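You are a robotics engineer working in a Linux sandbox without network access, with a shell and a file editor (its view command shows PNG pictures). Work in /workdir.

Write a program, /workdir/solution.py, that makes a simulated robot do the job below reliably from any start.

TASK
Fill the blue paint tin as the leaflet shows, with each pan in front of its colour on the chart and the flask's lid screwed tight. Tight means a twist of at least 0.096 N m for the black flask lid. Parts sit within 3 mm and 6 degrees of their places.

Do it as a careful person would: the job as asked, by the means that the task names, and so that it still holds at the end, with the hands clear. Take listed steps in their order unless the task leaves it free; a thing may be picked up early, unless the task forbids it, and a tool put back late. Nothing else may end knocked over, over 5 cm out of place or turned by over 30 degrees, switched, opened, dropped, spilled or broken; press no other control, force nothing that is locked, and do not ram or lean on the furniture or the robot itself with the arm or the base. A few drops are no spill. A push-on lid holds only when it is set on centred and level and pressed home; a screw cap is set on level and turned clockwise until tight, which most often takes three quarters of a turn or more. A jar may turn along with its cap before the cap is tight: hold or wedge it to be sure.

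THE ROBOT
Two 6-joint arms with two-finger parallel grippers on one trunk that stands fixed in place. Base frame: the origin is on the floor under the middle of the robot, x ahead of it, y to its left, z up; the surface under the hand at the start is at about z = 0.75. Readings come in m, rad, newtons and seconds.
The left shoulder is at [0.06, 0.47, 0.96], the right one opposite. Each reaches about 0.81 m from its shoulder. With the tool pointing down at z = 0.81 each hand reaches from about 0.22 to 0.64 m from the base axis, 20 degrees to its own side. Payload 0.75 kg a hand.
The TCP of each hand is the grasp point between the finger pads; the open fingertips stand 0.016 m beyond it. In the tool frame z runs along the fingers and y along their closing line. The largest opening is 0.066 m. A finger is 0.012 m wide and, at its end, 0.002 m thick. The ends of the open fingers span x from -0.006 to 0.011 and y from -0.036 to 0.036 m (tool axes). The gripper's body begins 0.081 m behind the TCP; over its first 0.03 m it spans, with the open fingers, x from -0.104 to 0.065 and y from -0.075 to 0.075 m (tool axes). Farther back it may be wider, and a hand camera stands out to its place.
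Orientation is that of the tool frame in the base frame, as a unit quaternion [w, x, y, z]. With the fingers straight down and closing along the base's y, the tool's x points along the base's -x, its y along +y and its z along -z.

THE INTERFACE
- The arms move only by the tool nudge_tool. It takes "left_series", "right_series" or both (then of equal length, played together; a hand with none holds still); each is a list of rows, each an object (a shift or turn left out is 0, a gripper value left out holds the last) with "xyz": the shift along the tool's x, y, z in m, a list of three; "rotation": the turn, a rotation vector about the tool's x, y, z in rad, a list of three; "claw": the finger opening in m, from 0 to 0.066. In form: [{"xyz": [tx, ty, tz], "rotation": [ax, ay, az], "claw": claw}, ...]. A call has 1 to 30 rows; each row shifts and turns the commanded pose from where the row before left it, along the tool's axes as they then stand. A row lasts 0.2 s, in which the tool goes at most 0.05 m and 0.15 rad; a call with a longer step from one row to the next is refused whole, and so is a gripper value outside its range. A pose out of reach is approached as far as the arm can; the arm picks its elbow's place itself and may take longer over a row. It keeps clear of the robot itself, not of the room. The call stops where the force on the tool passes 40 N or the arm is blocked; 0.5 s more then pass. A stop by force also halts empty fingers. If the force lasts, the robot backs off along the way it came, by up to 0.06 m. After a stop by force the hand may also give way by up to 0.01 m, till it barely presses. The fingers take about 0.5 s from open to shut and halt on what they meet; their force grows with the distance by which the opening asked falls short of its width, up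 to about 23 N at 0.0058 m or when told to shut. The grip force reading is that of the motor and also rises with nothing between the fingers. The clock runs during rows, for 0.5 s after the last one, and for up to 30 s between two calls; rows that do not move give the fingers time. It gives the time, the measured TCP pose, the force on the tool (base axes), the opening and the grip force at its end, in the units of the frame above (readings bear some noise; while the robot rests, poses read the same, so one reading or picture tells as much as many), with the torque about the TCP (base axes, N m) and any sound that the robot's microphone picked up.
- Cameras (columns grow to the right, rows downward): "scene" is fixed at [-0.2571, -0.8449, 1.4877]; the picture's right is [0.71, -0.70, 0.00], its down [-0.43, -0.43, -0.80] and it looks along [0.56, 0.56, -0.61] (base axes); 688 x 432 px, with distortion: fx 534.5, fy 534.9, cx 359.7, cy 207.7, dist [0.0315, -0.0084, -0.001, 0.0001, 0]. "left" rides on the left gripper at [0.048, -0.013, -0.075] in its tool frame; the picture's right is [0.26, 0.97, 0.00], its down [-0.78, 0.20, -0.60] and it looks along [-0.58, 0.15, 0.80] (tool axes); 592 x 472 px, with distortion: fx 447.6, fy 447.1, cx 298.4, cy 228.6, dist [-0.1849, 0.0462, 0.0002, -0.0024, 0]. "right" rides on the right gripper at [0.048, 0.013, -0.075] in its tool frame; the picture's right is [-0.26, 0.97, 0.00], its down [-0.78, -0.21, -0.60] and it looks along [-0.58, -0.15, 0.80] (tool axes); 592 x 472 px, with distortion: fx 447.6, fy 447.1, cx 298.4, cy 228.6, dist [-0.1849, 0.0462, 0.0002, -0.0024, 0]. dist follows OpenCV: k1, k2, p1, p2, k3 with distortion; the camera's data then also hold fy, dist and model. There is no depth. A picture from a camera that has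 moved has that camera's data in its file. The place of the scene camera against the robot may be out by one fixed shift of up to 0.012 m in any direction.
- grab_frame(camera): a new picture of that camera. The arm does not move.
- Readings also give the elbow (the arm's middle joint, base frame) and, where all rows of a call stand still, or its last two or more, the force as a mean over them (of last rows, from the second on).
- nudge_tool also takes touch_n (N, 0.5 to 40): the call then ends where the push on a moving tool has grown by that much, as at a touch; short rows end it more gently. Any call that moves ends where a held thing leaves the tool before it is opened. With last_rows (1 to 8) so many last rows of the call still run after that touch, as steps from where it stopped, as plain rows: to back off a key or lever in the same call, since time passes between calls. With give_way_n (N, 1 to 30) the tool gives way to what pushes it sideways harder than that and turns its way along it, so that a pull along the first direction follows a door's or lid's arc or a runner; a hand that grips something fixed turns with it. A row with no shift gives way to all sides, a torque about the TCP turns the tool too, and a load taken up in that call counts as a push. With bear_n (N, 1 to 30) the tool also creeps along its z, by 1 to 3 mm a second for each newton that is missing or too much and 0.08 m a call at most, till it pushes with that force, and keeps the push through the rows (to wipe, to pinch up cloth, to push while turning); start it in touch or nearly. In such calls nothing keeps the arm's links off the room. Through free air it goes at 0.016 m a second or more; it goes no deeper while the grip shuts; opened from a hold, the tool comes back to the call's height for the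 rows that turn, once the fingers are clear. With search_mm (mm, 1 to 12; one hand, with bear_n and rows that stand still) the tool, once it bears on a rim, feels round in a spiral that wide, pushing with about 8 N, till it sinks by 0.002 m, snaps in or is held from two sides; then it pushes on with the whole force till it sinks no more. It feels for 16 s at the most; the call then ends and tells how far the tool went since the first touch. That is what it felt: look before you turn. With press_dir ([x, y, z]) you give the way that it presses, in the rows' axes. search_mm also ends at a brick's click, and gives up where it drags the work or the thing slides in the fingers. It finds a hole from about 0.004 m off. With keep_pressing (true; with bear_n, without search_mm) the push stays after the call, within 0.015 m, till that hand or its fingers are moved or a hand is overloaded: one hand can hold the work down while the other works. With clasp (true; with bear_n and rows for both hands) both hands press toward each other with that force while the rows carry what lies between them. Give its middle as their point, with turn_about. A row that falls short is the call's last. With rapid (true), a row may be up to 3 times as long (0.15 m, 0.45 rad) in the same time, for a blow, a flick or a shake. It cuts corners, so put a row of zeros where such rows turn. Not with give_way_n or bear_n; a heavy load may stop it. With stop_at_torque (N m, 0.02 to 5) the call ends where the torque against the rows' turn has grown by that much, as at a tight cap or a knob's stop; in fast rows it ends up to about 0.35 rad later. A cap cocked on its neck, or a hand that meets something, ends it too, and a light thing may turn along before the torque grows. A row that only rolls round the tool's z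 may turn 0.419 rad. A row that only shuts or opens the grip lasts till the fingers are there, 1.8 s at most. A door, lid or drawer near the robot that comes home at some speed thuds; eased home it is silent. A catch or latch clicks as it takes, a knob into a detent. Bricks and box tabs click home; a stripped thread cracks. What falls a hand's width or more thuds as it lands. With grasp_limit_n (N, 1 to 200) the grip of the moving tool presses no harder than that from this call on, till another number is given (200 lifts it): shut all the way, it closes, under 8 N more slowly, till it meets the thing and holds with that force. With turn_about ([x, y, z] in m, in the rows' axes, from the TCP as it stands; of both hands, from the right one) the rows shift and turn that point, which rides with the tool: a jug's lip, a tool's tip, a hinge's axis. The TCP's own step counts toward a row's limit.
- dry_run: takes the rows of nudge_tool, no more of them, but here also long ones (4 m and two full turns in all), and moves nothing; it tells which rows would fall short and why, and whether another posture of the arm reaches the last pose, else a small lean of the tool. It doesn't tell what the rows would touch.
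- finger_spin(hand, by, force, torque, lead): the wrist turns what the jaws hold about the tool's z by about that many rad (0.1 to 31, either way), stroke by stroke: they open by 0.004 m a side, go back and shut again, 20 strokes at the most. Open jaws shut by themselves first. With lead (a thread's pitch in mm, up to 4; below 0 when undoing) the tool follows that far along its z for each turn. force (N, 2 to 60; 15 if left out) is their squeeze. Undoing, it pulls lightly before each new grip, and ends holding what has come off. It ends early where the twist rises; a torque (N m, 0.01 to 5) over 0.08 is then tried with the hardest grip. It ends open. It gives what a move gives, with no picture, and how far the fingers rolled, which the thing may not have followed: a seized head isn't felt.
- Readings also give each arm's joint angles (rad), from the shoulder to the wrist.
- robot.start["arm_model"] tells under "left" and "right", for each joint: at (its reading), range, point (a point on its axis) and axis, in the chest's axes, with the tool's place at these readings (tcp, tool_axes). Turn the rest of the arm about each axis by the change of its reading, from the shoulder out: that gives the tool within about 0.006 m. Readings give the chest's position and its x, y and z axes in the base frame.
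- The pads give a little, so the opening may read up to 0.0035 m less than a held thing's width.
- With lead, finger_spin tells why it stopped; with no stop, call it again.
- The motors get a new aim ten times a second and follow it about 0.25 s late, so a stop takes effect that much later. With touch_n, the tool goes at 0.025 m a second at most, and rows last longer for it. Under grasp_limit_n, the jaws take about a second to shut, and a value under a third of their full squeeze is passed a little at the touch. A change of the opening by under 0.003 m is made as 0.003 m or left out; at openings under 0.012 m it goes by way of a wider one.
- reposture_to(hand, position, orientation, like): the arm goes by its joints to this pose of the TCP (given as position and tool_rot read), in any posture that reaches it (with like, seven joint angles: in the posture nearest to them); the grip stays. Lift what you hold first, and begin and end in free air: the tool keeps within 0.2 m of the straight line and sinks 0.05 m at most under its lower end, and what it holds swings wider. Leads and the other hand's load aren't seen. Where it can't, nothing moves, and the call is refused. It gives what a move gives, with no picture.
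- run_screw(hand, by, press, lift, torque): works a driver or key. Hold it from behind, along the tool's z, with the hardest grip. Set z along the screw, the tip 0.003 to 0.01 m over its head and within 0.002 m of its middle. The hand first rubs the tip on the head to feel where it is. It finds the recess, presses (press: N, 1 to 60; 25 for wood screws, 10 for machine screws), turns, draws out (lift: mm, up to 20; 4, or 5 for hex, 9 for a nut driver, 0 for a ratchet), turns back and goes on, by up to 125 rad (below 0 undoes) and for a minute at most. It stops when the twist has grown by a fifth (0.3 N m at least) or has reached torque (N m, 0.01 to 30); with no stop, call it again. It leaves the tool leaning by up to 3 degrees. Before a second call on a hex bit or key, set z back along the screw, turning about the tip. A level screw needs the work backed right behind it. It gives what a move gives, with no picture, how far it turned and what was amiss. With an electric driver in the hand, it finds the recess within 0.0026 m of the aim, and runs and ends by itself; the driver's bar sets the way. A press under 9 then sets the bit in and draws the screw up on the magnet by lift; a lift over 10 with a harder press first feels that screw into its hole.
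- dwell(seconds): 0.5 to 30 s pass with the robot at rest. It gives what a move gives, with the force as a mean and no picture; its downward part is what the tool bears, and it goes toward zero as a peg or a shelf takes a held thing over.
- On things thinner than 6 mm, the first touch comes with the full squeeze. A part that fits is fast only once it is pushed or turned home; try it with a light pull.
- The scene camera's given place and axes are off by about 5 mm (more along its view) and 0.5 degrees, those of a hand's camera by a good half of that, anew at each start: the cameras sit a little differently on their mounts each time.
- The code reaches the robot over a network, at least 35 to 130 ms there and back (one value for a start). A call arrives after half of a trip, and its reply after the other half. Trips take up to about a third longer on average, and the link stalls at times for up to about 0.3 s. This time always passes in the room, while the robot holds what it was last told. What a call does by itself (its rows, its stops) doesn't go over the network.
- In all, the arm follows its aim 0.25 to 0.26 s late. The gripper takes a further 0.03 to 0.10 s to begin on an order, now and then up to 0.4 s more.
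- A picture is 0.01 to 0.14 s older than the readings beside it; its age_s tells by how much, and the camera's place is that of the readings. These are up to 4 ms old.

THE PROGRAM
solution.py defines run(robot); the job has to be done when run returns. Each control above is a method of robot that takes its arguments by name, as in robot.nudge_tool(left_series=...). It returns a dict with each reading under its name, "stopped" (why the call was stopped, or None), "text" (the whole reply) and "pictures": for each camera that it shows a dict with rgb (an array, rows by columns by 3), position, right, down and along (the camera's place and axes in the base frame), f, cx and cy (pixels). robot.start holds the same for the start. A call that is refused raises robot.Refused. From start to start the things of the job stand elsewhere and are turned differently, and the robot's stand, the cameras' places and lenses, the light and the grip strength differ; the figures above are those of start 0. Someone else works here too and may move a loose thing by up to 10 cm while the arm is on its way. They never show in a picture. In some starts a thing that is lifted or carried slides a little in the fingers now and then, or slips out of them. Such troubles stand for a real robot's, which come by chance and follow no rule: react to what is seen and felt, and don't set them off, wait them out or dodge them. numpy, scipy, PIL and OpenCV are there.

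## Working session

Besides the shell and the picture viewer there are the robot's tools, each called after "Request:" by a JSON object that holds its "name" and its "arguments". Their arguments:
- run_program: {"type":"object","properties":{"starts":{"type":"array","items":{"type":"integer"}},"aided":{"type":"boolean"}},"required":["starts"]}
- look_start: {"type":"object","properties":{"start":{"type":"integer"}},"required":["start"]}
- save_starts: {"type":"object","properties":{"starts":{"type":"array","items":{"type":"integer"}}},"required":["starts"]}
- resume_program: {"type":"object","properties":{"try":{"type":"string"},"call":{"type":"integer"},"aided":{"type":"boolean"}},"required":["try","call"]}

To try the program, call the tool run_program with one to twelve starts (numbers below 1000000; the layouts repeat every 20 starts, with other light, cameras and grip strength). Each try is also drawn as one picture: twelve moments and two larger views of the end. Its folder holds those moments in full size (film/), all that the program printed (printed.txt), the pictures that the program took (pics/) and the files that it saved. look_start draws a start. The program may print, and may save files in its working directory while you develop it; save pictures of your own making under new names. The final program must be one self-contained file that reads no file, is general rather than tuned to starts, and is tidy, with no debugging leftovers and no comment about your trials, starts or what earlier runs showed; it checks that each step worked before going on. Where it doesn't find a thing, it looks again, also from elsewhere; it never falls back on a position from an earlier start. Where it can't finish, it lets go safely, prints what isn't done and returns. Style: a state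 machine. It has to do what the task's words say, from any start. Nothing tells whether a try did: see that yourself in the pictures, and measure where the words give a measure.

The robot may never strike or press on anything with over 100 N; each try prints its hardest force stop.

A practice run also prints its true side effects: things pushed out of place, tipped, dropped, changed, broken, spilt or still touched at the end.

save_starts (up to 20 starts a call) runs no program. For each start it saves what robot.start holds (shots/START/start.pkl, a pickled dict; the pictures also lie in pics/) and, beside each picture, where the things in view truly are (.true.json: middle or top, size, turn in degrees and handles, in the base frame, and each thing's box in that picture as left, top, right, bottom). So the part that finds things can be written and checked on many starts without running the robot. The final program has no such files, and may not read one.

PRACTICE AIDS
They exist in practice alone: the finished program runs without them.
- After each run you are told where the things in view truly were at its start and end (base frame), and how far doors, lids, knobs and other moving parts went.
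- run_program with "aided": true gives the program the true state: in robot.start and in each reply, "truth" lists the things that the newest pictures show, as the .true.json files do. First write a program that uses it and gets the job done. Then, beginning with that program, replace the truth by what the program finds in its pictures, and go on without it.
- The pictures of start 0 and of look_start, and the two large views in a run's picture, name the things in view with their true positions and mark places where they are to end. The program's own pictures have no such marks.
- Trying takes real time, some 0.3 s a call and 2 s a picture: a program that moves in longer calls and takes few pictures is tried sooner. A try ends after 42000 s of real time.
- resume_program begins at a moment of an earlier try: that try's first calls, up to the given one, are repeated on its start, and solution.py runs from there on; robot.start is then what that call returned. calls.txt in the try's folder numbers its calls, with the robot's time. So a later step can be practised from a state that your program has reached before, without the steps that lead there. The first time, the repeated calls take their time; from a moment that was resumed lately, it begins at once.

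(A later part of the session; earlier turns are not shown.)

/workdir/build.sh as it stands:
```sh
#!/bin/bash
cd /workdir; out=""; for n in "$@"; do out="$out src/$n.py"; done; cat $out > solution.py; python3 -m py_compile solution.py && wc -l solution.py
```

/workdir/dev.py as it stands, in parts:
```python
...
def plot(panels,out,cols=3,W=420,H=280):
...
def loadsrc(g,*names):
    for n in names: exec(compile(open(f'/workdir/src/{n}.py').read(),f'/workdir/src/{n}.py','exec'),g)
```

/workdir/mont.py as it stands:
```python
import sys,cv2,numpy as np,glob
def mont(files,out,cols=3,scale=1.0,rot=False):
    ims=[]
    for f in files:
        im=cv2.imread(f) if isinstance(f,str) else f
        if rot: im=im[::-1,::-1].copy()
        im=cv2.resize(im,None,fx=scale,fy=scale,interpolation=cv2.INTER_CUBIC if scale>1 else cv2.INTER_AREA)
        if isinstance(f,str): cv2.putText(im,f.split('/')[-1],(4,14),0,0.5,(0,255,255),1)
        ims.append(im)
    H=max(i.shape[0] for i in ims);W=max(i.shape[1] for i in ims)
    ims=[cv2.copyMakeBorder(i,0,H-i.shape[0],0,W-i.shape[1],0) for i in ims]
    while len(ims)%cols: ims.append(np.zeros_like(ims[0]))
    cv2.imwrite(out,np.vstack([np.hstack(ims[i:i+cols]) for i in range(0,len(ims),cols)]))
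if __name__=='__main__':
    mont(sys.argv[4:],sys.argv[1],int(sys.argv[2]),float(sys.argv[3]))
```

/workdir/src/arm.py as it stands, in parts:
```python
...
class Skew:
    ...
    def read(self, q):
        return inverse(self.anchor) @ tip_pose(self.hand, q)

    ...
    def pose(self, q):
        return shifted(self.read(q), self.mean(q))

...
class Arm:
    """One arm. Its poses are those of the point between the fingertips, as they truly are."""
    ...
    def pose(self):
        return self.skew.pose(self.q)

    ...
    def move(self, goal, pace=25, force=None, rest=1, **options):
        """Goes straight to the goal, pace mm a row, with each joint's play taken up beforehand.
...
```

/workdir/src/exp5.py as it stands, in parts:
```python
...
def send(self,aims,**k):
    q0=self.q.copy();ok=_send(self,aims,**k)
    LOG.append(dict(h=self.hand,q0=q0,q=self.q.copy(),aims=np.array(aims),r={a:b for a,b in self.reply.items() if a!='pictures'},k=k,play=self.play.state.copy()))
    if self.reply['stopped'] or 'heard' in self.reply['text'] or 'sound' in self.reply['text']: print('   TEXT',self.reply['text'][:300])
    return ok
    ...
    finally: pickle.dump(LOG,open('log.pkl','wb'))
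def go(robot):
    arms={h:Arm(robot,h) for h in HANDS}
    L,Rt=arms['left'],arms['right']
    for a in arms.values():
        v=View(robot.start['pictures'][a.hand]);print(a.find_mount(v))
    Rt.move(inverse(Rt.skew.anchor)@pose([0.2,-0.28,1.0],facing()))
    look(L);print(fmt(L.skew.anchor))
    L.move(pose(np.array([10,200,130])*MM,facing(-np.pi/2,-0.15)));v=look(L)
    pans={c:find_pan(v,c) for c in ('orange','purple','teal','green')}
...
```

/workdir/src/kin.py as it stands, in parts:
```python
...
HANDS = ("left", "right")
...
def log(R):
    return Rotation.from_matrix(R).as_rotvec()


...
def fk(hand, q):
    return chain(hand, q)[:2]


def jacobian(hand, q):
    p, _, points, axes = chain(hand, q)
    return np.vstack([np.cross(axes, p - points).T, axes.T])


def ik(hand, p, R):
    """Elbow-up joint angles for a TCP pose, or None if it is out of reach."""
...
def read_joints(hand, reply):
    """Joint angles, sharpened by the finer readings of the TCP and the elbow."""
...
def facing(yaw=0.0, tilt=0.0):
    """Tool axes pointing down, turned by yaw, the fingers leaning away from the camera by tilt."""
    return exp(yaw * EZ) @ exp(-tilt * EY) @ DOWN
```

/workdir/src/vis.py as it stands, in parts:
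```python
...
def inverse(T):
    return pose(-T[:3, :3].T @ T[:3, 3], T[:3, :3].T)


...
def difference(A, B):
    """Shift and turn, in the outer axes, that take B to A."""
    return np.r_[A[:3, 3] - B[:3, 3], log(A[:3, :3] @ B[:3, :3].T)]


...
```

```bash
cd /workdir; P=runs/010_start2/pics; python3 mont.py v/a.png 3 1 $P/023_left.png $P/033_left.png $P/035_left.png $P/040_left.png $P/043_left.png $P/074_left.png $P/081_left.png $P/085_left.png $P/161_left.png
```

```text
(no output)
```

View /workdir/v/a.png

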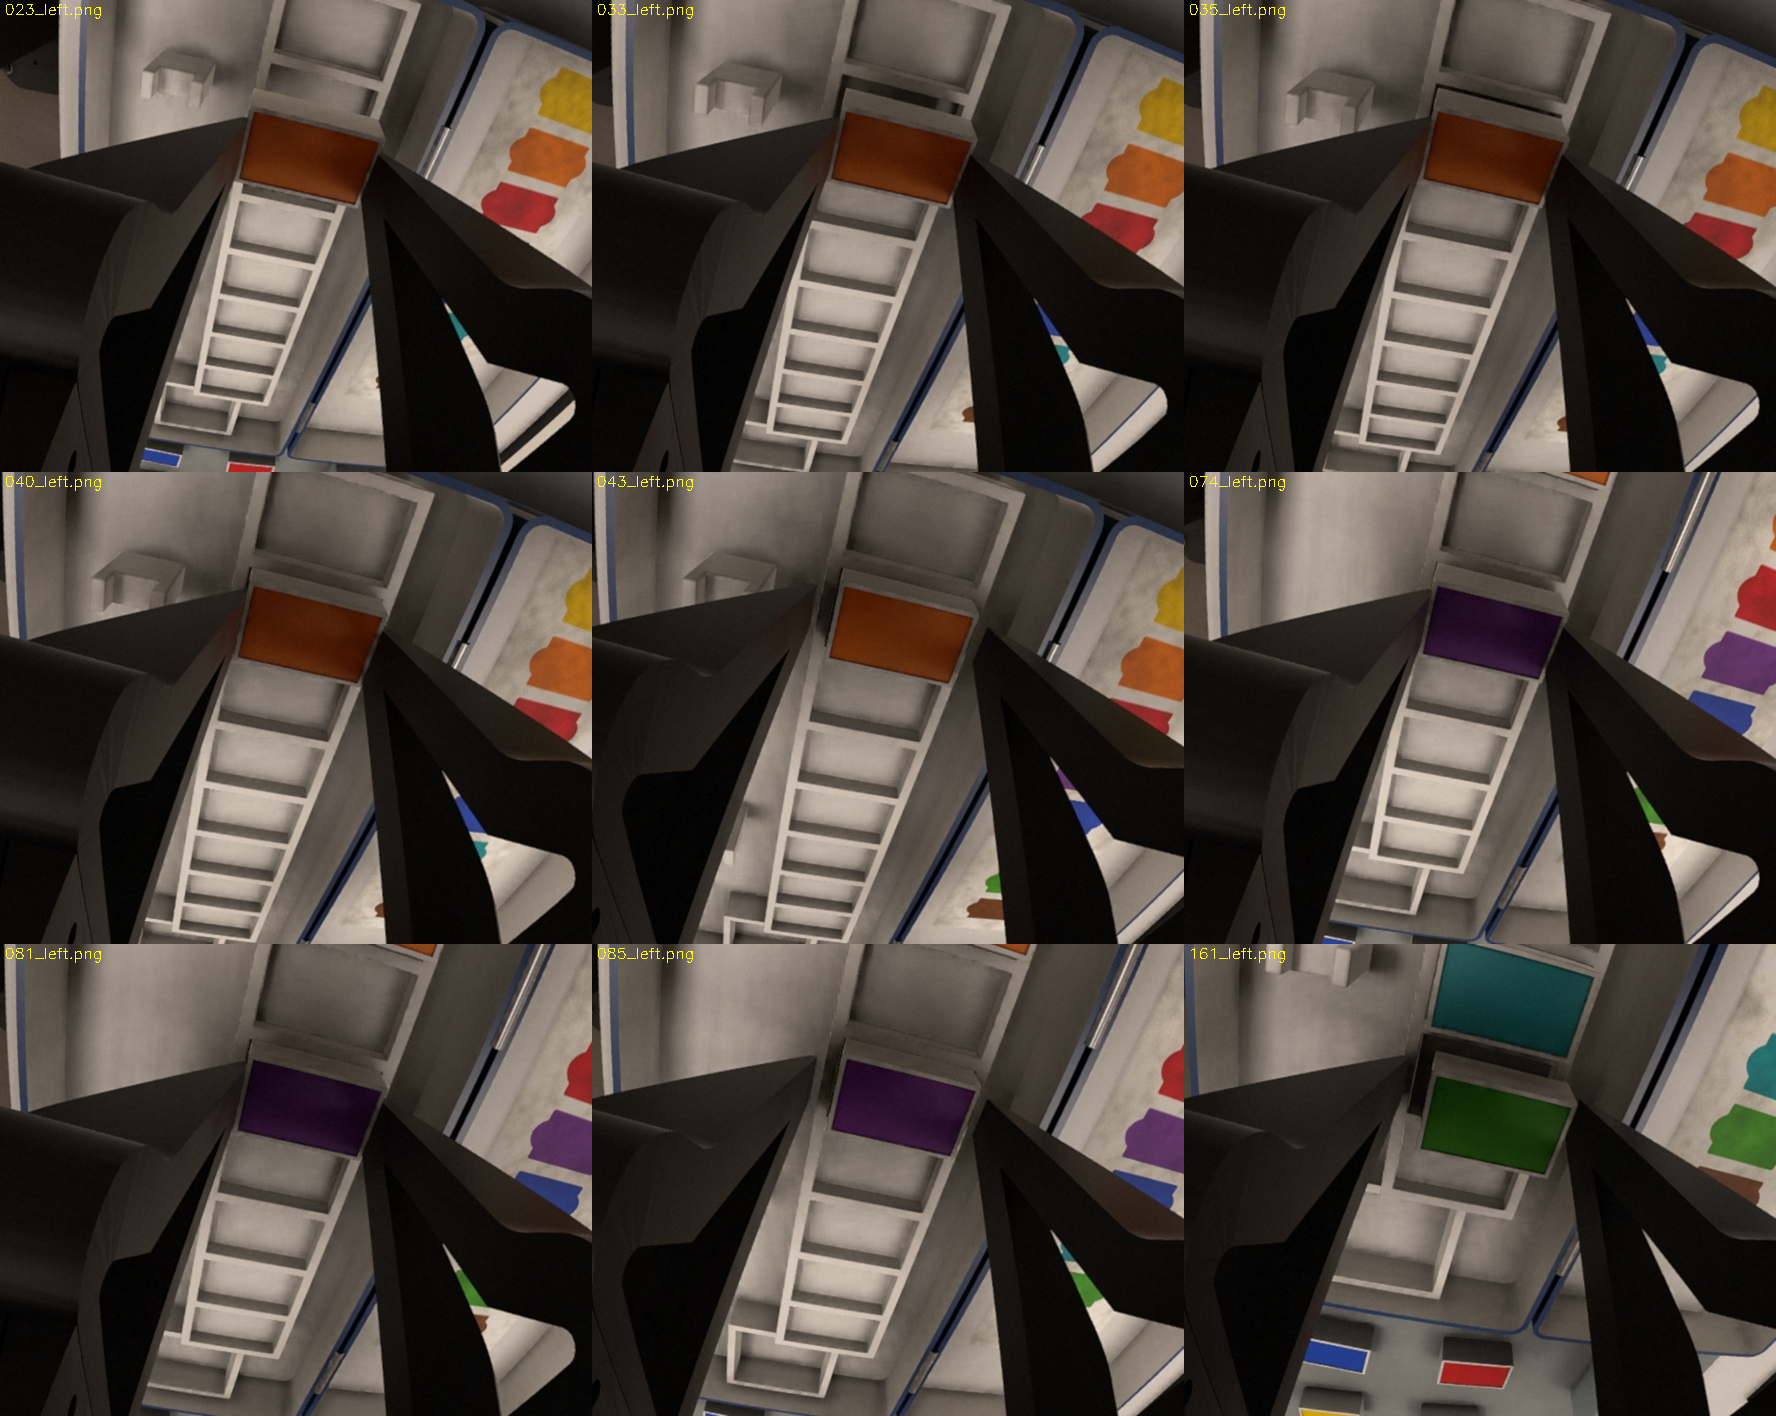

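```bash
cd /workdir; cat > an1.py <<'E'
from dev import *
np.set_printoptions(precision=1,suppress=True,linewidth=220,formatter={'float':lambda x:f'{x:6.1f}'})
LOG=pickle.load(open(sys.argv[1]+'/log.pkl','rb'))
for i,l in enumerate(LOG):
    if 'aims' in l and len(l['aims']) and l['h']=='left' and i<int(sys.argv[2]):
        print(i,len(l['aims']),'dq',(l['q']-l['q0'])*1e3,'lag',(l['q']-l['aims'][-1])*1e3,'F',np.array(l['r']['left_ft_force']),'q',(l['q'][1:3]*1000).round())
E
python3 an1.py runs/010_start2 100
```

```text
2 16 dq [-278.4  177.3   86.2 -122.7 -157.1 -1826.6] lag [   4.2   -3.6    2.7    6.6    6.1    0.9] F [  -9.7    5.2   -1.1] q [ 383.0 1583.0]
4 5 dq [ -28.7  193.0  -47.2  126.3 -221.7 -193.8] lag [   2.8   -3.1   -1.1    3.6    8.1   -3.5] F [  -9.8    5.4    2.2] q [ 576.0 1536.0]
6 5 dq [   2.1   67.5   14.7    2.3  -80.3    1.4] lag [  -5.5   -2.4  -16.8   12.9    7.8  -11.4] F [   2.1   -0.6    3.3] q [ 643.0 1551.0]
7 2 dq [   0.6   -8.8    1.1   -9.5   -3.7    1.8] lag [   1.8   16.7    2.2    8.7   -0.3   -0.8] F [   3.1   -1.9   -5.1] q [ 634.0 1552.0]
8 2 dq [   0.3    5.4   -1.8    7.7    2.0   -5.7] lag [   4.2   -5.0    3.0    8.0   -0.0   -6.2] F [  -8.0    4.3    2.0] q [ 640.0 1550.0]
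9 2 dq [   0.3    5.1   -5.8   -6.4    9.8    6.9] lag [   5.7   -1.8   -2.1    8.0    7.9   -8.2] F [ -10.1    6.8    1.2] q [ 645.0 1544.0]
11 2 dq [  -0.1   11.6   13.7   -0.0  -33.0    3.5] lag [   6.0   -6.9   -9.0    3.7    2.4   -0.0] F [   2.9   -1.6    3.2] q [ 656.0 1558.0]
12 2 dq [   0.5    5.7   -9.3   -0.9    9.3    0.4] lag [   7.1   -4.4    3.7    0.3    4.3    4.6] F [  -9.2    6.4    3.4] q [ 662.0 1549.0]
13 2 dq [  -1.0   -1.1    0.7    2.1   -1.6   -0.9] lag [   7.0   23.1   -4.5   -0.4    5.1    7.6] F [   3.9   -3.1   -5.2] q [ 661.0 1550.0]
14 1 dq [  -0.0   -0.0   -0.3    1.5   -4.0   -1.5] lag [   1.7    9.1   -3.7    3.8    0.3    0.6] F [   2.7   -1.7   -0.8] q [ 661.0 1549.0]
16 3 dq [  -3.4  -85.2  -27.0    3.2  108.2   -9.7] lag [   4.8   21.2   -0.1    2.3    2.4    0.5] F [  -2.5    0.4   -4.7] q [ 576.0 1522.0]
17 5 dq [ 183.0  111.6 -185.1   -5.4   85.0  307.6] lag [   1.3   -4.3    3.4    3.5    3.3   -3.6] F [  -9.8    9.7    1.2] q [ 687.0 1337.0]
19 3 dq [   4.4   49.7  -32.3  -29.8    4.6   26.9] lag [  -3.9   -6.5    4.3    8.9    3.2   -6.5] F [  -8.6    9.8    0.9] q [ 737.0 1305.0]
20 2 dq [   5.3    0.9    1.0   -9.6   -1.4    2.1] lag [  -2.9   -7.3    6.2    4.0    2.4   -6.8] F [  -7.6    8.7    2.2] q [ 738.0 1306.0]
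22 2 dq [   0.7    7.7   -5.6   -0.8   -0.7    9.8] lag [  -4.8   -4.0    3.3    7.6    1.2   -5.2] F [  -9.6    9.9    1.9] q [ 745.0 1300.0]
23 2 dq [   0.1   -0.1    0.7   -2.2    3.6   -0.2] lag [  -5.6   24.9  -11.4    6.5    3.4    1.6] F [   8.3   -8.4   -4.5] q [ 745.0 1301.0]
24 2 dq [   2.5   -1.2    0.9   -0.3    2.7    0.5] lag [  -4.0   26.3  -11.8    4.0    8.5    3.2] F [   6.0   -5.4   -4.9] q [ 744.0 1302.0]
25 2 dq [  -2.1   -6.2   -0.3    1.8   -6.4   -3.5] lag [   3.4   21.1   -9.5    5.1    6.1    0.7] F [   8.2   -8.4   -4.9] q [ 738.0 1302.0]
27 6 dq [   1.3    5.8    3.1   -2.4   -4.5   -0.1] lag [  -4.3  -15.3  -14.0    6.4   16.6   -9.5] F [   1.6    0.3   12.1] q [ 744.0 1305.0]
29 6 dq [   0.1    6.2    1.6   -2.0   -5.1    0.5] lag [  -0.3  -31.9  -23.4   -1.8   13.6   -3.4] F [   2.6    0.0   17.4] q [ 750.0 1306.0]
31 6 dq [  -0.7    4.9    0.2   -0.3   -5.0   -0.2] lag [  -1.1  -70.1  -41.9   -4.6   21.2   -3.3] F [  -1.0    2.5   34.6] q [ 755.0 1307.0]
33 1 dq [   0.7    2.4   -2.0   -0.5    0.3    0.4] lag [   0.4    5.3   -7.4    4.3   11.2   -4.0] F [  -5.8    6.9    1.3] q [ 757.0 1305.0]
36 3 dq [  -0.7  -66.0  -12.6    2.5   76.5   -1.6] lag [   2.1   16.1   15.6    3.3   -6.5    3.3] F [  -0.7   -0.2   -5.1] q [ 691.0 1292.0]
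37 8 dq [-228.3 -325.9  621.5   46.8 -337.0 -255.0] lag [  12.5   15.5  -10.1    2.3   -0.6    8.5] F [   7.3   -6.2   -3.1] q [ 366.0 1914.0]
39 5 dq [  -8.9   88.0   19.9    7.0  -81.5  -12.2] lag [  10.1   -3.7  -13.2    8.4    3.6    1.6] F [   1.0   -2.1    3.6] q [ 453.0 1934.0]
40 2 dq [  -0.1  -17.1    3.0   -3.9   -3.7    0.5] lag [  -1.0   15.3  -13.1   12.8    3.7  -13.6] F [   8.4   -4.1   -4.4] q [ 436.0 1937.0]
41 2 dq [  -0.2    3.6   -0.3    0.0   -0.5    1.1] lag [  -3.4   -5.5   -6.5   15.0    1.4  -18.6] F [  -1.6    1.8    3.3] q [ 440.0 1936.0]
43 2 dq [   2.0   21.6    4.0   -5.8  -22.1   17.2] lag [  -1.7   -4.5  -11.5   10.6    3.1   -5.2] F [   1.9   -1.6    3.1] q [ 462.0 1940.0]
44 2 dq [  -3.3    1.2  -12.7    2.7   15.1  -15.1] lag [   7.2   18.1   -2.6    5.6   10.9    3.6] F [  -0.8    0.2   -5.7] q [ 463.0 1928.0]
45 2 dq [   1.5   -7.0   11.1    4.9  -12.1   -0.8] lag [  -2.9   12.7  -12.3    9.8    5.8  -13.0] F [   7.5   -4.2   -4.8] q [ 456.0 1939.0]
46 2 dq [   2.9    5.7    0.3   -8.0   -6.6   10.0] lag [  -0.8   -5.9   -6.5    9.2    1.2   -6.3] F [   0.2    0.3    3.8] q [ 462.0 1939.0]
47 1 dq [   0.2    0.1   -0.1    0.0    3.1    0.1] lag [   4.6    4.2   -7.3    8.9    1.3   -1.8] F [   2.2   -1.8   -0.5] q [ 462.0 1939.0]
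49 3 dq [  -6.4 -104.9  -15.6    0.2  136.2   -9.8] lag [   6.1   13.3    3.5    5.1    7.8   -0.8] F [  -1.6   -0.2   -6.3] q [ 357.0 1923.0]
50 10 dq [ 282.6  449.2 -805.5    5.8  344.6  285.9] lag [  -4.1   -1.3    5.9    2.0    0.4  -10.0] F [ -10.9   11.4    0.0] q [ 806.0 1118.0]
52 3 dq [  15.4   52.7  -53.1  -38.8   27.3   30.6] lag [  -3.1   -6.3    9.7    6.2   -2.0   -6.2] F [ -10.7   12.2    1.1] q [ 859.0 1065.0]
53 2 dq [  -3.3   10.7  -17.1   -4.3   14.1   -0.9] lag [   4.7   -0.0   -4.0    2.0    9.8    7.6] F [ -12.7   12.3    1.1] q [ 869.0 1048.0]
54 2 dq [  -0.4   -2.3   12.1    1.6  -14.8   -5.5] lag [  -6.1   20.8  -11.1    0.1    3.4    4.9] F [  12.4  -12.3   -3.4] q [ 867.0 1060.0]
55 2 dq [   3.9    0.1    0.2    1.0   -0.0    3.2] lag [  -4.4   24.2  -12.1   -0.8    0.7   -6.9] F [  10.3   -9.9   -4.9] q [ 867.0 1060.0]
57 2 dq [   0.5    0.1    1.3   -3.0   -1.6    8.8] lag [  -1.9   25.4  -16.6    4.5    5.8   -2.5] F [  12.0  -13.6   -3.2] q [ 867.0 1061.0]
58 2 dq [   0.6   -2.2    6.3    0.1    0.1   -5.0] lag [   1.7   24.8  -13.2   -1.2    6.8    6.9] F [  11.6  -14.0   -3.9] q [ 865.0 1068.0]
59 2 dq [  -1.8    0.7   -1.5    1.1    0.3   -0.3] lag [   3.3   18.7   -0.8    0.4    8.0   -2.7] F [  -3.6    2.7   -3.1] q [ 866.0 1066.0]
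60 2 dq [   0.2   -0.4   -0.4   -0.6    3.4    0.2] lag [  -6.0   25.2   -8.5    3.5   12.3   -4.6] F [  -1.6    2.7   -3.2] q [ 865.0 1066.0]
62 5 dq [   3.4    7.3    1.0   -5.0  -11.8    5.7] lag [  -3.5   -2.6  -14.6    0.6   13.8   -0.3] F [  -0.2    1.3    3.7] q [ 873.0 1067.0]
64 6 dq [  -2.2    0.2    1.5    4.3   -2.3   -3.8] lag [  -2.0  -28.1  -24.9   -1.7   15.6    0.9] F [  -2.7    4.3   16.1] q [ 873.0 1068.0]
66 6 dq [  -0.4    1.8    4.0    2.2   -7.5   -2.1] lag [  -0.2  -65.9  -40.6   -7.7   18.5    3.6] F [   1.8   -1.7   34.2] q [ 875.0 1072.0]
68 1 dq [  -1.2    1.3   -0.7    2.7   -1.2   -6.7] lag [  -1.0   12.3   -8.4    2.0    8.7   -2.7] F [   5.3   -5.2   -1.1] q [ 876.0 1072.0]
71 3 dq [  -2.4  -49.2  -37.4    5.8   87.2  -16.2] lag [   3.1   31.0   -7.9    2.5    7.3   -4.0] F [  -2.0    0.9   -4.8] q [ 827.0 1034.0]
72 9 dq [-360.6 -341.4  649.1   37.8 -359.6 -214.2] lag [   2.3   18.9  -14.2    6.5    4.9    0.9] F [  10.4   -4.8   -3.0] q [ 486.0 1683.0]
74 5 dq [   0.2   87.6    8.1   -6.9  -73.3  -11.4] lag [   0.1   -3.1  -17.1   13.0   10.3   -4.2] F [   1.6   -1.0    2.5] q [ 573.0 1691.0]
75 2 dq [  -0.1   -9.2   11.3   -1.8   -9.1    6.8] lag [   0.7   15.3   -8.4   14.8    5.9   -9.5] F [  10.1   -4.6   -3.7] q [ 564.0 1702.0]
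76 2 dq [   0.4    4.9   -2.1   -6.4    0.5    1.2] lag [   0.4   -3.8    5.5    9.6   -0.4   -0.6] F [  -8.7    4.4    1.8] q [ 569.0 1700.0]
77 2 dq [   0.2    0.0   -4.7    6.0    5.3   -2.6] lag [   2.7    5.6    6.9    7.5    1.6   -1.0] F [  -5.1    2.5   -1.9] q [ 569.0 1695.0]
79 2 dq [   0.9   17.5    0.6    1.2  -23.5   -1.1] lag [   4.2   -3.8  -11.2   14.6    6.7  -12.3] F [  -0.4   -0.6    2.8] q [ 587.0 1696.0]
80 2 dq [  -0.5   -0.2    1.1   -5.5   -1.3    4.8] lag [   5.5    5.3   -9.5   11.7   -1.7  -10.6] F [   3.6   -2.4   -0.4] q [ 586.0 1697.0]
81 1 dq [   0.2    0.0    0.0   -2.7    2.0    3.1] lag [   0.9    6.0   -2.5    7.6    4.6   -3.7] F [   1.8    0.3   -1.1] q [ 586.0 1697.0]
83 3 dq [  -0.7  -84.9  -24.1   -0.3  113.1   -1.4] lag [   6.7   20.6    3.3    5.9    1.0    0.3] F [  -0.8    0.9   -5.6] q [ 502.0 1673.0]
84 11 dq [ 404.6  463.5 -880.9   -5.0  415.6  270.0] lag [   0.4    8.9  -18.7   -0.1   16.7   -0.9] F [ -12.7   15.6    0.5] q [ 965.0  792.0]
86 4 dq [ -17.2  -32.6  138.2   40.2 -143.8  -33.0] lag [   7.7   26.3  -25.1   -7.3   16.7    5.5] F [  12.0  -14.9   -1.1] q [ 932.0  930.0]
87 2 dq [  -1.6   -0.4    0.8    6.6   -0.5   -0.3] lag [  -1.4    6.0   -7.8   -4.4    9.1   -3.3] F [  -2.9    3.9    2.7] q [ 932.0  931.0]
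88 2 dq [   0.2    0.0   -3.1    0.2    4.9    0.1] lag [  -1.9    4.1   -3.4    2.7    8.9   -4.8] F [  -9.7   12.3    0.4] q [ 932.0  928.0]
89 2 dq [  -0.1    0.1   -2.2   -5.5   -0.2    4.1] lag [  -3.9    2.7   -2.3   -0.0    9.0   -1.8] F [  -9.4   13.2    1.5] q [ 932.0  926.0]
91 2 dq [  31.2   88.8 -176.3  -64.7  150.0   41.6] lag [  -1.7   -3.7    4.1    4.4   -0.2   -5.3] F [ -12.8   16.9    0.2] q [1021.0  749.0]
92 2 dq [  -5.5   11.0  -17.6   -4.2   16.8    2.5] lag [   3.9    0.3   -6.3    3.5    7.7   -5.3] F [  -9.1   10.6    1.4] q [1032.0  732.0]
93 2 dq [   4.4   -1.7    7.5   -0.3   -6.4    0.7] lag [  -2.2   22.7  -24.3   -3.9   14.1   -0.4] F [  11.1  -13.5   -1.6] q [1030.0  739.0]
96 1 dq [   0.0    0.0    0.0    0.0    0.0    0.0] lag [   1.1   11.0  -13.9    0.2    9.8   -0.8] F [   8.4   -8.7    9.6] q [1000.0  815.0]
99 3 dq [  -1.3  -28.1  -15.7   -4.8   81.9    0.1] lag [   4.1   44.9   17.9   -8.6   -3.2    6.4] F [  -0.7    2.1   -5.1] q [ 981.0  806.0]
```

```bash
cd /workdir; cat > an2.py <<'E'
from dev import *
loadsrc(globals(),'kin')
LOG=pickle.load(open(sys.argv[1]+'/log.pkl','rb'))
rows=[]
for i,l in enumerate(LOG):
    if 'aims' in l and len(l['aims']) and l['h']=='left' and i<int(sys.argv[2]):
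        r=l['r'];W=np.r_[r['left_ft_force'],r['left_wrist_torque']]
        rows.append((l['q']-l['aims'][-1],jacobian('left',l['q']).T@W,l['q']-l['q0']))
lag,tau,dq=map(np.array,zip(*rows))
pan=[]
for j in range(6):
    up=dq[:,j]>.002;dn=dq[:,j]<-.002;z=~(up|dn)
    pan.append((f'j{j+1} tau vs lag',[(lag[m,j]*1e3,tau[m,j],1) for m in (up,dn,z)]))
    a=np.polyfit(tau[:,j],lag[:,j],1);print(j,1/a[0],a[1],np.std(lag[:,j]-np.polyval(a,tau[:,j])))
plot(pan,'v/a.png',3,560,420)
print(LOG[6]['r']['text'])
E
python3 an2.py runs/010_start2 95
```

```text
0 135.4497575751631 0.0012571367062503569 0.003491149613332343
1 262.9954909113877 0.005615856533152976 0.0118012349607576
2 395.4928945346951 -0.007408626983728864 0.006410095978310295
3 124.23775020100933 0.004766148169668111 0.00491715157232855
4 -79216.36889587119 0.006110452762101844 0.0055787037952167865
5 25.251389998247877 -0.002371767610373428 0.00459514314840017
t: 11.6
left_position: [0.4431, 0.2158, 0.79]
left_tool_rot: [-0.027, 0.755, 0.655, -0.011]
left_ft_force: [2.1, -0.6, 3.3]
left_wrist_torque: [0.07, 0.13, -0.1]
left_finger_gap: 0.0441
left_grip_force: 0.0
left_joint angles: [0.583, 0.642, 0.0, 1.552, 0.005, 1.005, -1.134]
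left_elbow: [0.2499, 0.3449, 1.1639]
right_position: [0.2028, -0.2812, 1.0164]
right_tool_rot: [0.008, 0.0, 1.0, 0.01]
right_ft_force: [5.7, 3.6, 3.7]
right_wrist_torque: [-0.05, 0.1, 0.14]
right_finger_gap: 0.0659
right_grip_force: 0.0
right_joint angles: [0.925, -0.41, 0.0, 2.124, -0.002, 1.405, 0.925]
right_elbow: [0.0211, -0.5219, 1.259]
left joints allow a turn about the tool's z of: [1.92, -4.189]
chest position: [0.0001, 0.0001, 0.96]
chest axes: [[1.0, 0.0, 0.0], [0.0, 1.0, 0.0], [0.0, 0.0, 1.0]]
```

View /workdir/v/a.png

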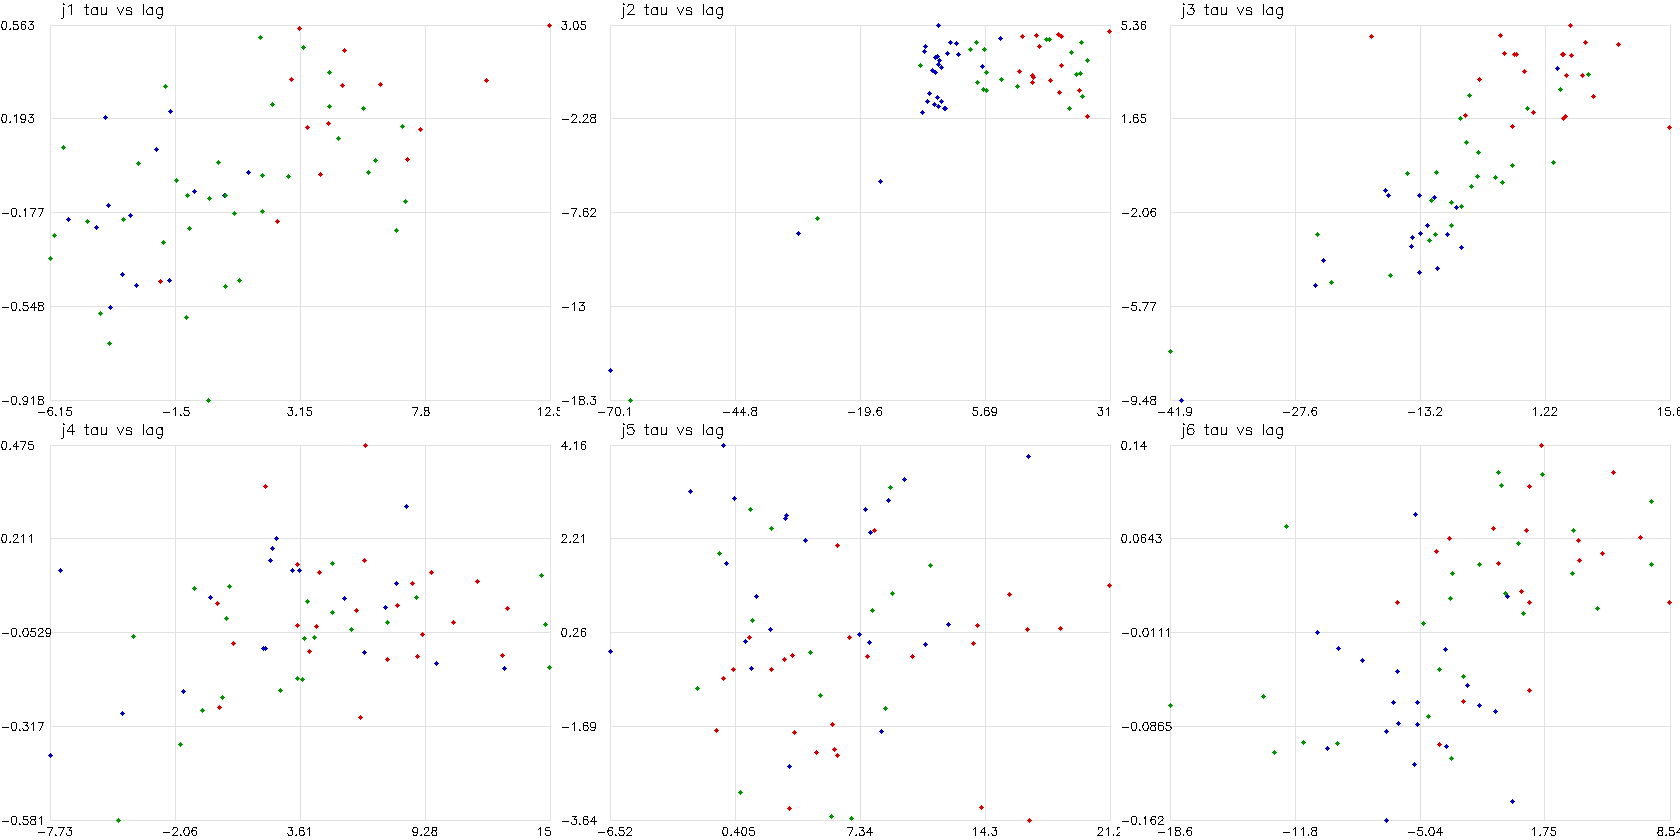

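```bash
cd /workdir; cat > an3.py <<'E'
from dev import *
loadsrc(globals(),'kin','vis')
np.set_printoptions(precision=1,suppress=True,linewidth=220,formatter={'float':lambda x:f'{x:6.1f}'})
LOG=pickle.load(open('runs/009_start2/log.pkl','rb'))
prev=None
for l in LOG:
    if l['h']=='left' and l['tag'] in('z30+','z30-','xy20+','xy20-','x2+','x2-','gap'):
        q=read_joints('left',l['r']);qc=ik('left',l['cmd'][:3,3],l['cmd'][:3,:3])
        print(f"{l['tag']:6}",'dq',(q-prev)*1e3 if prev is not None else '','lag',(q-qc)*1e3,'cart',difference(pose(*fk('left',q)),l['cmd'])*1e3);prev=q
E
python3 an3.py
```

```text
z30+   dq  lag [  -0.8   24.4    1.3    3.2    4.6   -2.3] cart [  -2.8    2.4  -12.6   18.9   23.9   -0.5]
z30-   dq [   0.5   12.9   19.3   -0.4  -70.2    0.2] lag [  -0.2   -3.3  -13.7    2.8    9.4   -2.1] cart [   1.8   -2.3    5.4   -7.1   -3.7   -0.8]
z30+   dq [  -0.2  -17.6  -10.2   -0.3   66.4   -0.0] lag [  -0.4   19.7   10.5    2.5    0.9   -2.1] cart [  -4.0    3.5  -12.8   19.9   24.0   -0.8]
z30-   dq [   0.3   18.3    7.3    0.6  -64.9   -0.0] lag [  -0.2   -2.6  -16.6    3.1   10.9   -2.1] cart [   2.1   -2.7    5.9   -7.8   -4.0   -0.7]
z30+   dq [   0.2  -10.7  -22.6   -1.4   72.6    0.4] lag [   0.1   27.3   -4.9    1.7    8.6   -1.7] cart [  -2.3    1.7  -12.3   20.4   23.4   -1.2]
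z30-   dq [   0.1    7.0   28.1    0.3  -73.8   -0.1] lag [   0.2   -6.3  -11.1    2.0    9.7   -1.8] cart [   1.4   -2.0    6.2   -6.7   -4.3   -1.2]
z30+   dq [  -0.9  -11.1  -20.4    0.6   69.5    0.7] lag [  -0.8   23.2    2.8    2.6    4.3   -1.1] cart [  -2.9    2.7  -12.4   19.3   23.5    0.6]
z30-   dq [   0.7   14.1   20.8    0.5  -73.1   -1.0] lag [  -0.1   -3.3  -10.7    3.1    6.1   -2.1] cart [   1.5   -2.2    4.6   -7.5   -3.7   -0.8]
z30+   dq [  -0.6  -12.8  -26.6   -1.0   76.9    1.1] lag [  -0.7   24.4   -3.0    2.1    8.1   -1.0] cart [  -2.2    2.1  -11.4   19.1   22.6    0.4]
z30-   dq [   0.2   13.8   22.4    0.8  -73.1   -1.3] lag [  -0.5   -2.4  -14.9    2.9   10.0   -2.2] cart [   2.0   -2.3    5.3   -7.0   -3.4   -0.6]
z30+   dq [   0.2  -12.1  -19.1   -0.1   69.5    1.3] lag [  -0.3   26.1    0.4    2.8    4.6   -0.9] cart [  -2.8    2.2  -13.2   19.7   24.2    0.4]
z30-   dq [  -0.2   11.8   16.5    0.0  -67.8   -1.3] lag [  -0.6   -2.7  -17.5    2.9   11.7   -2.2] cart [   2.4   -2.6    6.2   -7.7   -4.2   -0.6]
xy20+  dq [ -52.9    4.0   -0.8   -0.7   -0.6  -50.5] lag [   2.6   -2.9  -10.5    2.2    7.6    3.3] cart [   0.5   -2.7    4.4   -5.4   -3.1    1.6]
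xy20-  dq [  52.4   -1.3    1.8   -0.4    0.0   48.7] lag [  -1.1   -0.0  -16.4    1.8   11.1   -4.1] cart [   2.3   -2.0    4.5   -4.9   -2.6   -2.3]
xy20+  dq [ -50.5    6.2   -2.1   -1.1    5.9  -48.2] lag [   4.5    2.1  -10.8    0.7   13.5    3.7] cart [  -1.2   -2.1    1.9    2.6    4.0   -0.5]
xy20-  dq [  50.4   -1.3    1.5    1.2   -5.6   47.0] lag [  -1.1    4.9  -17.0    2.0   11.4   -5.3] cart [   2.0   -1.6    2.2   -1.8    0.8   -3.3]
xy20+  dq [ -50.5    1.2   -2.0   -0.4   -0.0  -47.2] lag [   4.4    1.9  -11.3    1.6    7.9    3.5] cart [  -0.3   -3.1    2.1   -2.1   -0.2   -0.2]
xy20-  dq [  50.1   -1.5    2.2    0.6   -0.8   47.0] lag [  -1.6    4.6  -16.8    2.2   10.6   -5.5] cart [   2.2   -1.6    2.3   -2.5    0.3   -3.0]
xy20+  dq [ -51.4    1.3   -2.3   -0.2    5.3  -47.6] lag [   3.0    1.7  -11.4    2.0   12.4    2.9] cart [  -0.5   -2.0    2.3    0.5    3.3    0.7]
xy20-  dq [  53.5   -1.2    2.1    0.6   -1.5   49.6] lag [   0.4    4.7  -17.0    2.5   14.5   -3.6] cart [   1.0   -1.9    2.3   -0.2    3.2   -3.0]
xy20+  dq [ -52.6    1.7   -2.1   -1.0   -0.1  -48.6] lag [   3.8    2.2  -11.5    1.5   10.9    3.9] cart [  -0.5   -2.5    2.0    0.0    2.1    0.7]
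xy20-  dq [  51.8   -1.7    4.5    0.9   -4.4   48.8] lag [  -0.4    4.7  -14.7    2.4   10.0   -3.3] cart [   1.4   -1.7    1.7   -1.6    1.6   -1.9]
xy20+  dq [ -52.1    1.4   -1.8   -0.8    0.5  -49.0] lag [   3.6    1.9   -8.8    1.7    7.0    3.8] cart [  -0.5   -2.4    1.4   -1.0    1.1    0.9]
xy20-  dq [  50.9   -1.2    1.9    0.3   -0.6   46.8] lag [  -1.6    4.8  -14.6    2.0   10.0   -5.5] cart [   1.8   -1.1    1.6   -1.2    1.4   -3.1]
x2+    dq [   0.1    0.1   -0.4    0.1    0.4    0.0] lag [   1.2    0.2   -6.2    2.0    6.4   -2.7] cart [  -0.2   -1.2    1.6   -1.1    1.6   -3.1]
x2-    dq [  -0.1   -0.1    0.4   -0.1   -0.4   -0.0] lag [  -1.6    4.8  -14.6    2.0   10.0   -5.5] cart [   1.8   -1.1    1.6   -1.2    1.4   -3.1]
x2+    dq [   0.2    0.1   -0.4   -0.2    0.4    1.3] lag [   1.4    0.2   -6.2    1.8    6.4   -1.4] cart [  -0.2   -1.2    1.6   -0.9    1.4   -2.1]
x2-    dq [  -0.1   -0.1    0.7    0.3   -2.4   -1.3] lag [  -1.5    4.8  -14.2    2.1    8.0   -5.5] cart [   2.0   -1.4    1.5   -2.3    0.3   -3.1]
x2+    dq [   0.1    0.2   -0.3   -0.3    2.3    1.3] lag [   1.4    0.3   -5.8    1.8    6.3   -1.4] cart [  -0.3   -1.1    1.4   -0.6    1.7   -2.1]
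x2-    dq [  -0.4   -0.2    1.4    1.0   -3.1    0.8] lag [  -1.8    4.8  -13.2    2.7    7.2   -3.3] cart [   1.9   -1.2    1.2   -2.6    0.9   -0.4]
x2+    dq [   0.4    0.2   -0.5   -0.7    3.9    0.9] lag [   1.3    0.3   -5.0    2.1    7.1    0.3] cart [  -0.6   -0.9    1.2    0.3    3.1   -0.2]
x2-    dq [  -0.2   -0.2    0.6    0.1   -0.6   -0.7] lag [  -1.6    4.8  -13.2    2.1   10.5   -3.1] cart [   1.4   -0.8    1.2    0.1    2.9   -0.7]
x2+    dq [   0.0    0.3   -0.9    0.0    0.3    0.0] lag [   1.2    0.4   -5.3    2.1    6.9   -0.4] cart [  -0.5   -0.9    1.2   -0.0    2.8   -0.7]
x2-    dq [   0.3   -0.4    1.2    0.2   -1.6    0.1] lag [  -1.3    4.8  -12.8    2.4    9.3   -3.1] cart [   1.4   -1.0    1.1   -0.7    2.4   -0.8]
x2+    dq [   0.1    0.2   -0.1   -0.1    3.0    0.7] lag [   1.6    0.3   -4.2    2.3    8.3    0.3] cart [  -1.1   -0.6    1.0    1.5    4.6   -0.3]
x2-    dq [  -0.1   -0.2    0.6    0.1   -1.5   -0.6] lag [  -1.3    4.8  -12.4    2.4   10.7   -3.0] cart [   1.0   -0.7    1.0    0.6    3.8   -0.8]
gap    dq [   0.0    0.0    0.0    0.0    0.0    0.0] lag [  -1.3    4.8  -12.4    2.4   10.7   -3.0] cart [   1.0   -0.7    1.0    0.6    3.8   -0.8]
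gap    dq [   0.2    0.1   -0.1   -2.3   -2.8   -0.7] lag [  -1.1    4.9  -12.5    0.1    7.9   -3.8] cart [   1.7   -0.9    1.0    0.2    0.3   -2.7]
gap    dq [  -0.3   -0.3    6.2    3.5    2.0    0.5] lag [  -1.4    4.6   -6.2    3.6    9.9   -3.3] cart [  -0.3    0.4   -0.6    3.4    8.2   -0.5]
gap    dq [  -0.1    0.2   -0.5   -1.4    1.3    0.2] lag [  -1.5    4.8   -6.7    2.2   11.2   -3.1] cart [  -0.2    0.7   -0.5    5.0    8.1   -0.8]
gap    dq [   0.3   -0.2    0.5    1.6  -10.6   -0.2] lag [  -1.2    4.6   -6.3    3.8    0.6   -3.3] cart [   0.9   -1.0   -0.6   -3.3    1.6   -0.5]
gap    dq [  -0.0    0.2   -0.1   -0.1    9.0    0.0] lag [  -1.2    4.8   -6.3    3.7    9.6   -3.3] cart [  -0.4    0.3   -0.7    3.1    8.1   -0.5]
```

```bash
cd /workdir; cat > an4.py <<'E'
from dev import *
loadsrc(globals(),'kin','vis')
np.set_printoptions(precision=1,suppress=True,linewidth=250,formatter={'float':lambda x:f'{x:6.1f}'})
LOG=pickle.load(open(sys.argv[1]+'/log.pkl','rb'))
pa=None
for i,l in enumerate(LOG):
    if 'aims' in l and len(l['aims']) and l['h']=='left' and i<int(sys.argv[2]):
        a=l['aims'][-1]
        print(f'{i:3}','daim',(a-pa)*1e3 if pa is not None else '','dq',(l['q']-l['q0'])*1e3,'lag',(l['q']-a)*1e3,'T',np.array(l['r']['left_wrist_torque'])*100,l['r']['left_joint angles'][2],l['q'][3].round(3));pa=a
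E
python3 an4.py runs/010_start2 50
```

```text
  2 daim  dq [-278.4  177.3   86.2 -122.7 -157.1 -1826.6] lag [   4.2   -3.6    2.7    6.6    6.1    0.9] T [  -9.0   -1.0   11.0] 0.0 -0.122
  4 daim [ -27.4  192.6  -43.4  129.3 -223.8 -189.5] dq [ -28.7  193.0  -47.2  126.3 -221.7 -193.8] lag [   2.8   -3.1   -1.1    3.6    8.1   -3.5] T [  13.0    7.0    6.0] 0.0 0.004
  6 daim [  10.4   66.7   30.3   -7.1  -79.9    9.3] dq [   2.1   67.5   14.7    2.3  -80.3    1.4] lag [  -5.5   -2.4  -16.8   12.9    7.8  -11.4] T [   7.0   13.0  -10.0] 0.0 0.007
  7 daim [  -6.6  -27.9  -17.9   -5.3    4.3   -8.8] dq [   0.6   -8.8    1.1   -9.5   -3.7    1.8] lag [   1.8   16.7    2.2    8.7   -0.3   -0.8] T [   0.0    8.0   12.0] 0.0 -0.003
  8 daim [  -2.2   27.1   -2.6    8.4    1.8   -0.2] dq [   0.3    5.4   -1.8    7.7    2.0   -5.7] lag [   4.2   -5.0    3.0    8.0   -0.0   -6.2] T [  -1.0  -14.0    1.0] 0.0 0.005
  9 daim [  -1.1    1.9   -0.7   -6.5    1.9    8.8] dq [   0.3    5.1   -5.8   -6.4    9.8    6.9] lag [   5.7   -1.8   -2.1    8.0    7.9   -8.2] T [ -11.0   -4.0   -3.0] 0.0 -0.002
 11 daim [  -0.4   16.7   20.6    4.3  -27.5   -4.7] dq [  -0.1   11.6   13.7   -0.0  -33.0    3.5] lag [   6.0   -6.9   -9.0    3.7    2.4   -0.0] T [  12.0    7.0  -15.0] 0.0 -0.002
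 12 daim [  -0.7    3.2  -22.0    2.6    7.5   -4.3] dq [   0.5    5.7   -9.3   -0.9    9.3    0.4] lag [   7.1   -4.4    3.7    0.3    4.3    4.6] T [  -8.0   -7.0    1.0] 0.0 -0.003
 13 daim [  -0.9  -28.6    8.9    2.8   -2.4   -3.8] dq [  -1.0   -1.1    0.7    2.1   -1.6   -0.9] lag [   7.0   23.1   -4.5   -0.4    5.1    7.6] T [   5.0   -4.0    4.0] 0.0 -0.0
 14 daim [   5.2   14.0   -1.1   -2.7    0.8    5.5] dq [  -0.0   -0.0   -0.3    1.5   -4.0   -1.5] lag [   1.7    9.1   -3.7    3.8    0.3    0.6] T [  14.0    8.0    0.0] 0.0 0.001
 16 daim [  -6.2  -97.5  -30.5    3.6  106.8   -8.0] dq [  -3.4  -85.2  -27.0    3.2  108.2   -9.7] lag [   4.8   21.2   -0.1    2.3    2.4    0.5] T [  -1.0  -10.0    2.0] 0.0 0.003
 17 daim [ 186.5  137.1 -188.6   -6.6   84.1  311.8] dq [ 183.0  111.6 -185.1   -5.4   85.0  307.6] lag [   1.3   -4.3    3.4    3.5    3.3   -3.6] T [  -9.0   -1.0  -10.0] 0.0 -0.002
 19 daim [   9.6   51.8  -33.2  -35.2    4.6   29.8] dq [   4.4   49.7  -32.3  -29.8    4.6   26.9] lag [  -3.9   -6.5    4.3    8.9    3.2   -6.5] T [  -4.0    8.0   -6.0] 0.0 -0.032
 20 daim [   4.3    1.8   -0.9   -4.7   -0.6    2.5] dq [   5.3    0.9    1.0   -9.6   -1.4    2.1] lag [  -2.9   -7.3    6.2    4.0    2.4   -6.8] T [   1.0   13.0   -8.0] 0.0 -0.042
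 22 daim [   2.5    4.4   -2.7   -4.3    0.4    8.2] dq [   0.7    7.7   -5.6   -0.8   -0.7    9.8] lag [  -4.8   -4.0    3.3    7.6    1.2   -5.2] T [  -1.0    6.0   -8.0] 0.0 -0.042
 23 daim [   1.0  -29.0   15.4   -1.2    1.4   -6.9] dq [   0.1   -0.1    0.7   -2.2    3.6   -0.2] lag [  -5.6   24.9  -11.4    6.5    3.4    1.6] T [ -12.0   -1.0   12.0] 0.0 -0.045
 24 daim [   0.9   -2.6    1.3    2.3   -2.4   -1.1] dq [   2.5   -1.2    0.9   -0.3    2.7    0.5] lag [  -4.0   26.3  -11.8    4.0    8.5    3.2] T [ -14.0   -2.0    4.0] 0.0 -0.045
 25 daim [  -9.5   -1.0   -2.5    0.7   -4.0   -1.0] dq [  -2.1   -6.2   -0.3    1.8   -6.4   -3.5] lag [   3.4   21.1   -9.5    5.1    6.1    0.7] T [  14.0    3.0    7.0] 0.0 -0.043
 27 daim [   8.9   42.3    7.6   -3.7  -15.0   10.1] dq [   1.3    5.8    3.1   -2.4   -4.5   -0.1] lag [  -4.3  -15.3  -14.0    6.4   16.6   -9.5] T [  14.0   28.0   -8.0] 0.0 -0.046
 29 daim [  -3.9   22.8   11.0    6.2   -2.1   -5.6] dq [   0.1    6.2    1.6   -2.0   -5.1    0.5] lag [  -0.3  -31.9  -23.4   -1.8   13.6   -3.4] T [   0.0   15.0    3.0] 0.0 -0.047
 31 daim [   0.1   43.1   18.8    2.5  -12.6   -0.2] dq [  -0.7    4.9    0.2   -0.3   -5.0   -0.2] lag [  -1.1  -70.1  -41.9   -4.6   21.2   -3.3] T [  22.0    0.0    3.0] 0.0 -0.048
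 33 daim [  -0.7  -73.0  -36.5   -9.4   10.3    1.1] dq [   0.7    2.4   -2.0   -0.5    0.3    0.4] lag [   0.4    5.3   -7.4    4.3   11.2   -4.0] T [ -17.0   -4.0   -4.0] 0.0 -0.048
 36 daim [  -2.5  -76.8  -35.6    2.5   94.4   -9.2] dq [  -0.7  -66.0  -12.6    2.5   76.5   -1.6] lag [   2.1   16.1   15.6    3.3   -6.5    3.3] T [  -3.0  -13.0    6.0] 0.0 -0.047
 37 daim [-238.6 -325.3  647.2   47.7 -342.9 -260.3] dq [-228.3 -325.9  621.5   46.8 -337.0 -255.0] lag [  12.5   15.5  -10.1    2.3   -0.6    8.5] T [  14.0    8.0    1.0] 0.0 -0.0
 39 daim [  -6.5  107.2   23.0    0.9  -85.7   -5.2] dq [  -8.9   88.0   19.9    7.0  -81.5  -12.2] lag [  10.1   -3.7  -13.2    8.4    3.6    1.6] T [   5.0   10.0   14.0] 0.0 0.007
 40 daim [  10.9  -36.1    2.9   -8.3   -3.8   15.6] dq [  -0.1  -17.1    3.0   -3.9   -3.7    0.5] lag [  -1.0   15.3  -13.1   12.8    3.7  -13.6] T [   0.0   11.0   -6.0] 0.0 0.003
 41 daim [   2.3   24.4   -7.0   -2.1    1.8    6.1] dq [  -0.2    3.6   -0.3    0.0   -0.5    1.1] lag [  -3.4   -5.5   -6.5   15.0    1.4  -18.6] T [   0.0    1.0   -7.0] 0.0 0.003
 43 daim [   0.3   20.6    9.1   -1.5  -23.9    3.7] dq [   2.0   21.6    4.0   -5.8  -22.1   17.2] lag [  -1.7   -4.5  -11.5   10.6    3.1   -5.2] T [  11.0   10.0   -7.0] 0.0 -0.003
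 44 daim [ -12.1  -21.4  -21.6    7.6    7.3  -23.8] dq [  -3.3    1.2  -12.7    2.7   15.1  -15.1] lag [   7.2   18.1   -2.6    5.6   10.9    3.6] T [   0.0  -10.0    6.0] 0.0 0.0
 45 daim [  11.5   -1.6   20.9    0.7   -7.0   15.7] dq [   1.5   -7.0   11.1    4.9  -12.1   -0.8] lag [  -2.9   12.7  -12.3    9.8    5.8  -13.0] T [   9.0    7.0  -11.0] 0.0 0.005
 46 daim [   0.8   24.3   -5.5   -7.4   -2.0    3.3] dq [   2.9    5.7    0.3   -8.0   -6.6   10.0] lag [  -0.8   -5.9   -6.5    9.2    1.2   -6.3] T [   3.0   12.0   -4.0] 0.0 -0.003
 47 daim [  -5.1  -10.0    0.7    0.3    3.0   -4.4] dq [   0.2    0.1   -0.1    0.0    3.1    0.1] lag [   4.6    4.2   -7.3    8.9    1.3   -1.8] T [   9.0    3.0    4.0] 0.0 -0.003
 49 daim [  -8.3 -114.0  -26.2    5.0  131.9  -11.8] dq [  -6.4 -104.9  -15.6    0.2  136.2   -9.8] lag [   6.1   13.3    3.5    5.1    7.8   -0.8] T [   0.0  -12.0    4.0] 0.0 -0.002
```

```bash
cd /workdir; python3 - <<'E'
s=open('src/exp5.py').read()
open('src/devlog.py','w').write(s[:s.index('def go(robot):')])
E
cat > src/exp6.py <<'E'
def go(robot):
    arms={h:Arm(robot,h) for h in HANDS}
    L,Rt=arms['left'],arms['right']
    Rt.move(inverse(Rt.skew.anchor)@pose([0.2,-0.28,1.0],facing()))
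    L.move(inverse(L.skew.anchor)@pose([0.443,0.215,0.83],facing(-np.pi/2)))
    a0=LOG[-1]['aims'][-1];rng=np.random.default_rng(0)
    for j in (3,0,5,4):
        for d in (0,10,20,30,40,30,20,10,0,-10,-20,-10,0):
            L.send([a0+np.eye(6)[j]*d*1e-3],rest=2);LOG[-1]['tag']=f'j{j+1}'
    for i in range(60):
        L.send([a0+rng.uniform(-1,1,6)*[.012,.025,.02,.01,.01,.012]],rest=1+i%2*3);LOG[-1]['tag']='rand'
        if i%10==0:
            L.send([],rest=10);LOG[-1]['aims']=LOG[-2]['aims'];LOG[-1]['tag']='rest'
E
./build.sh kin vis model arm find devlog exp6
```

```text
758 solution.py
```

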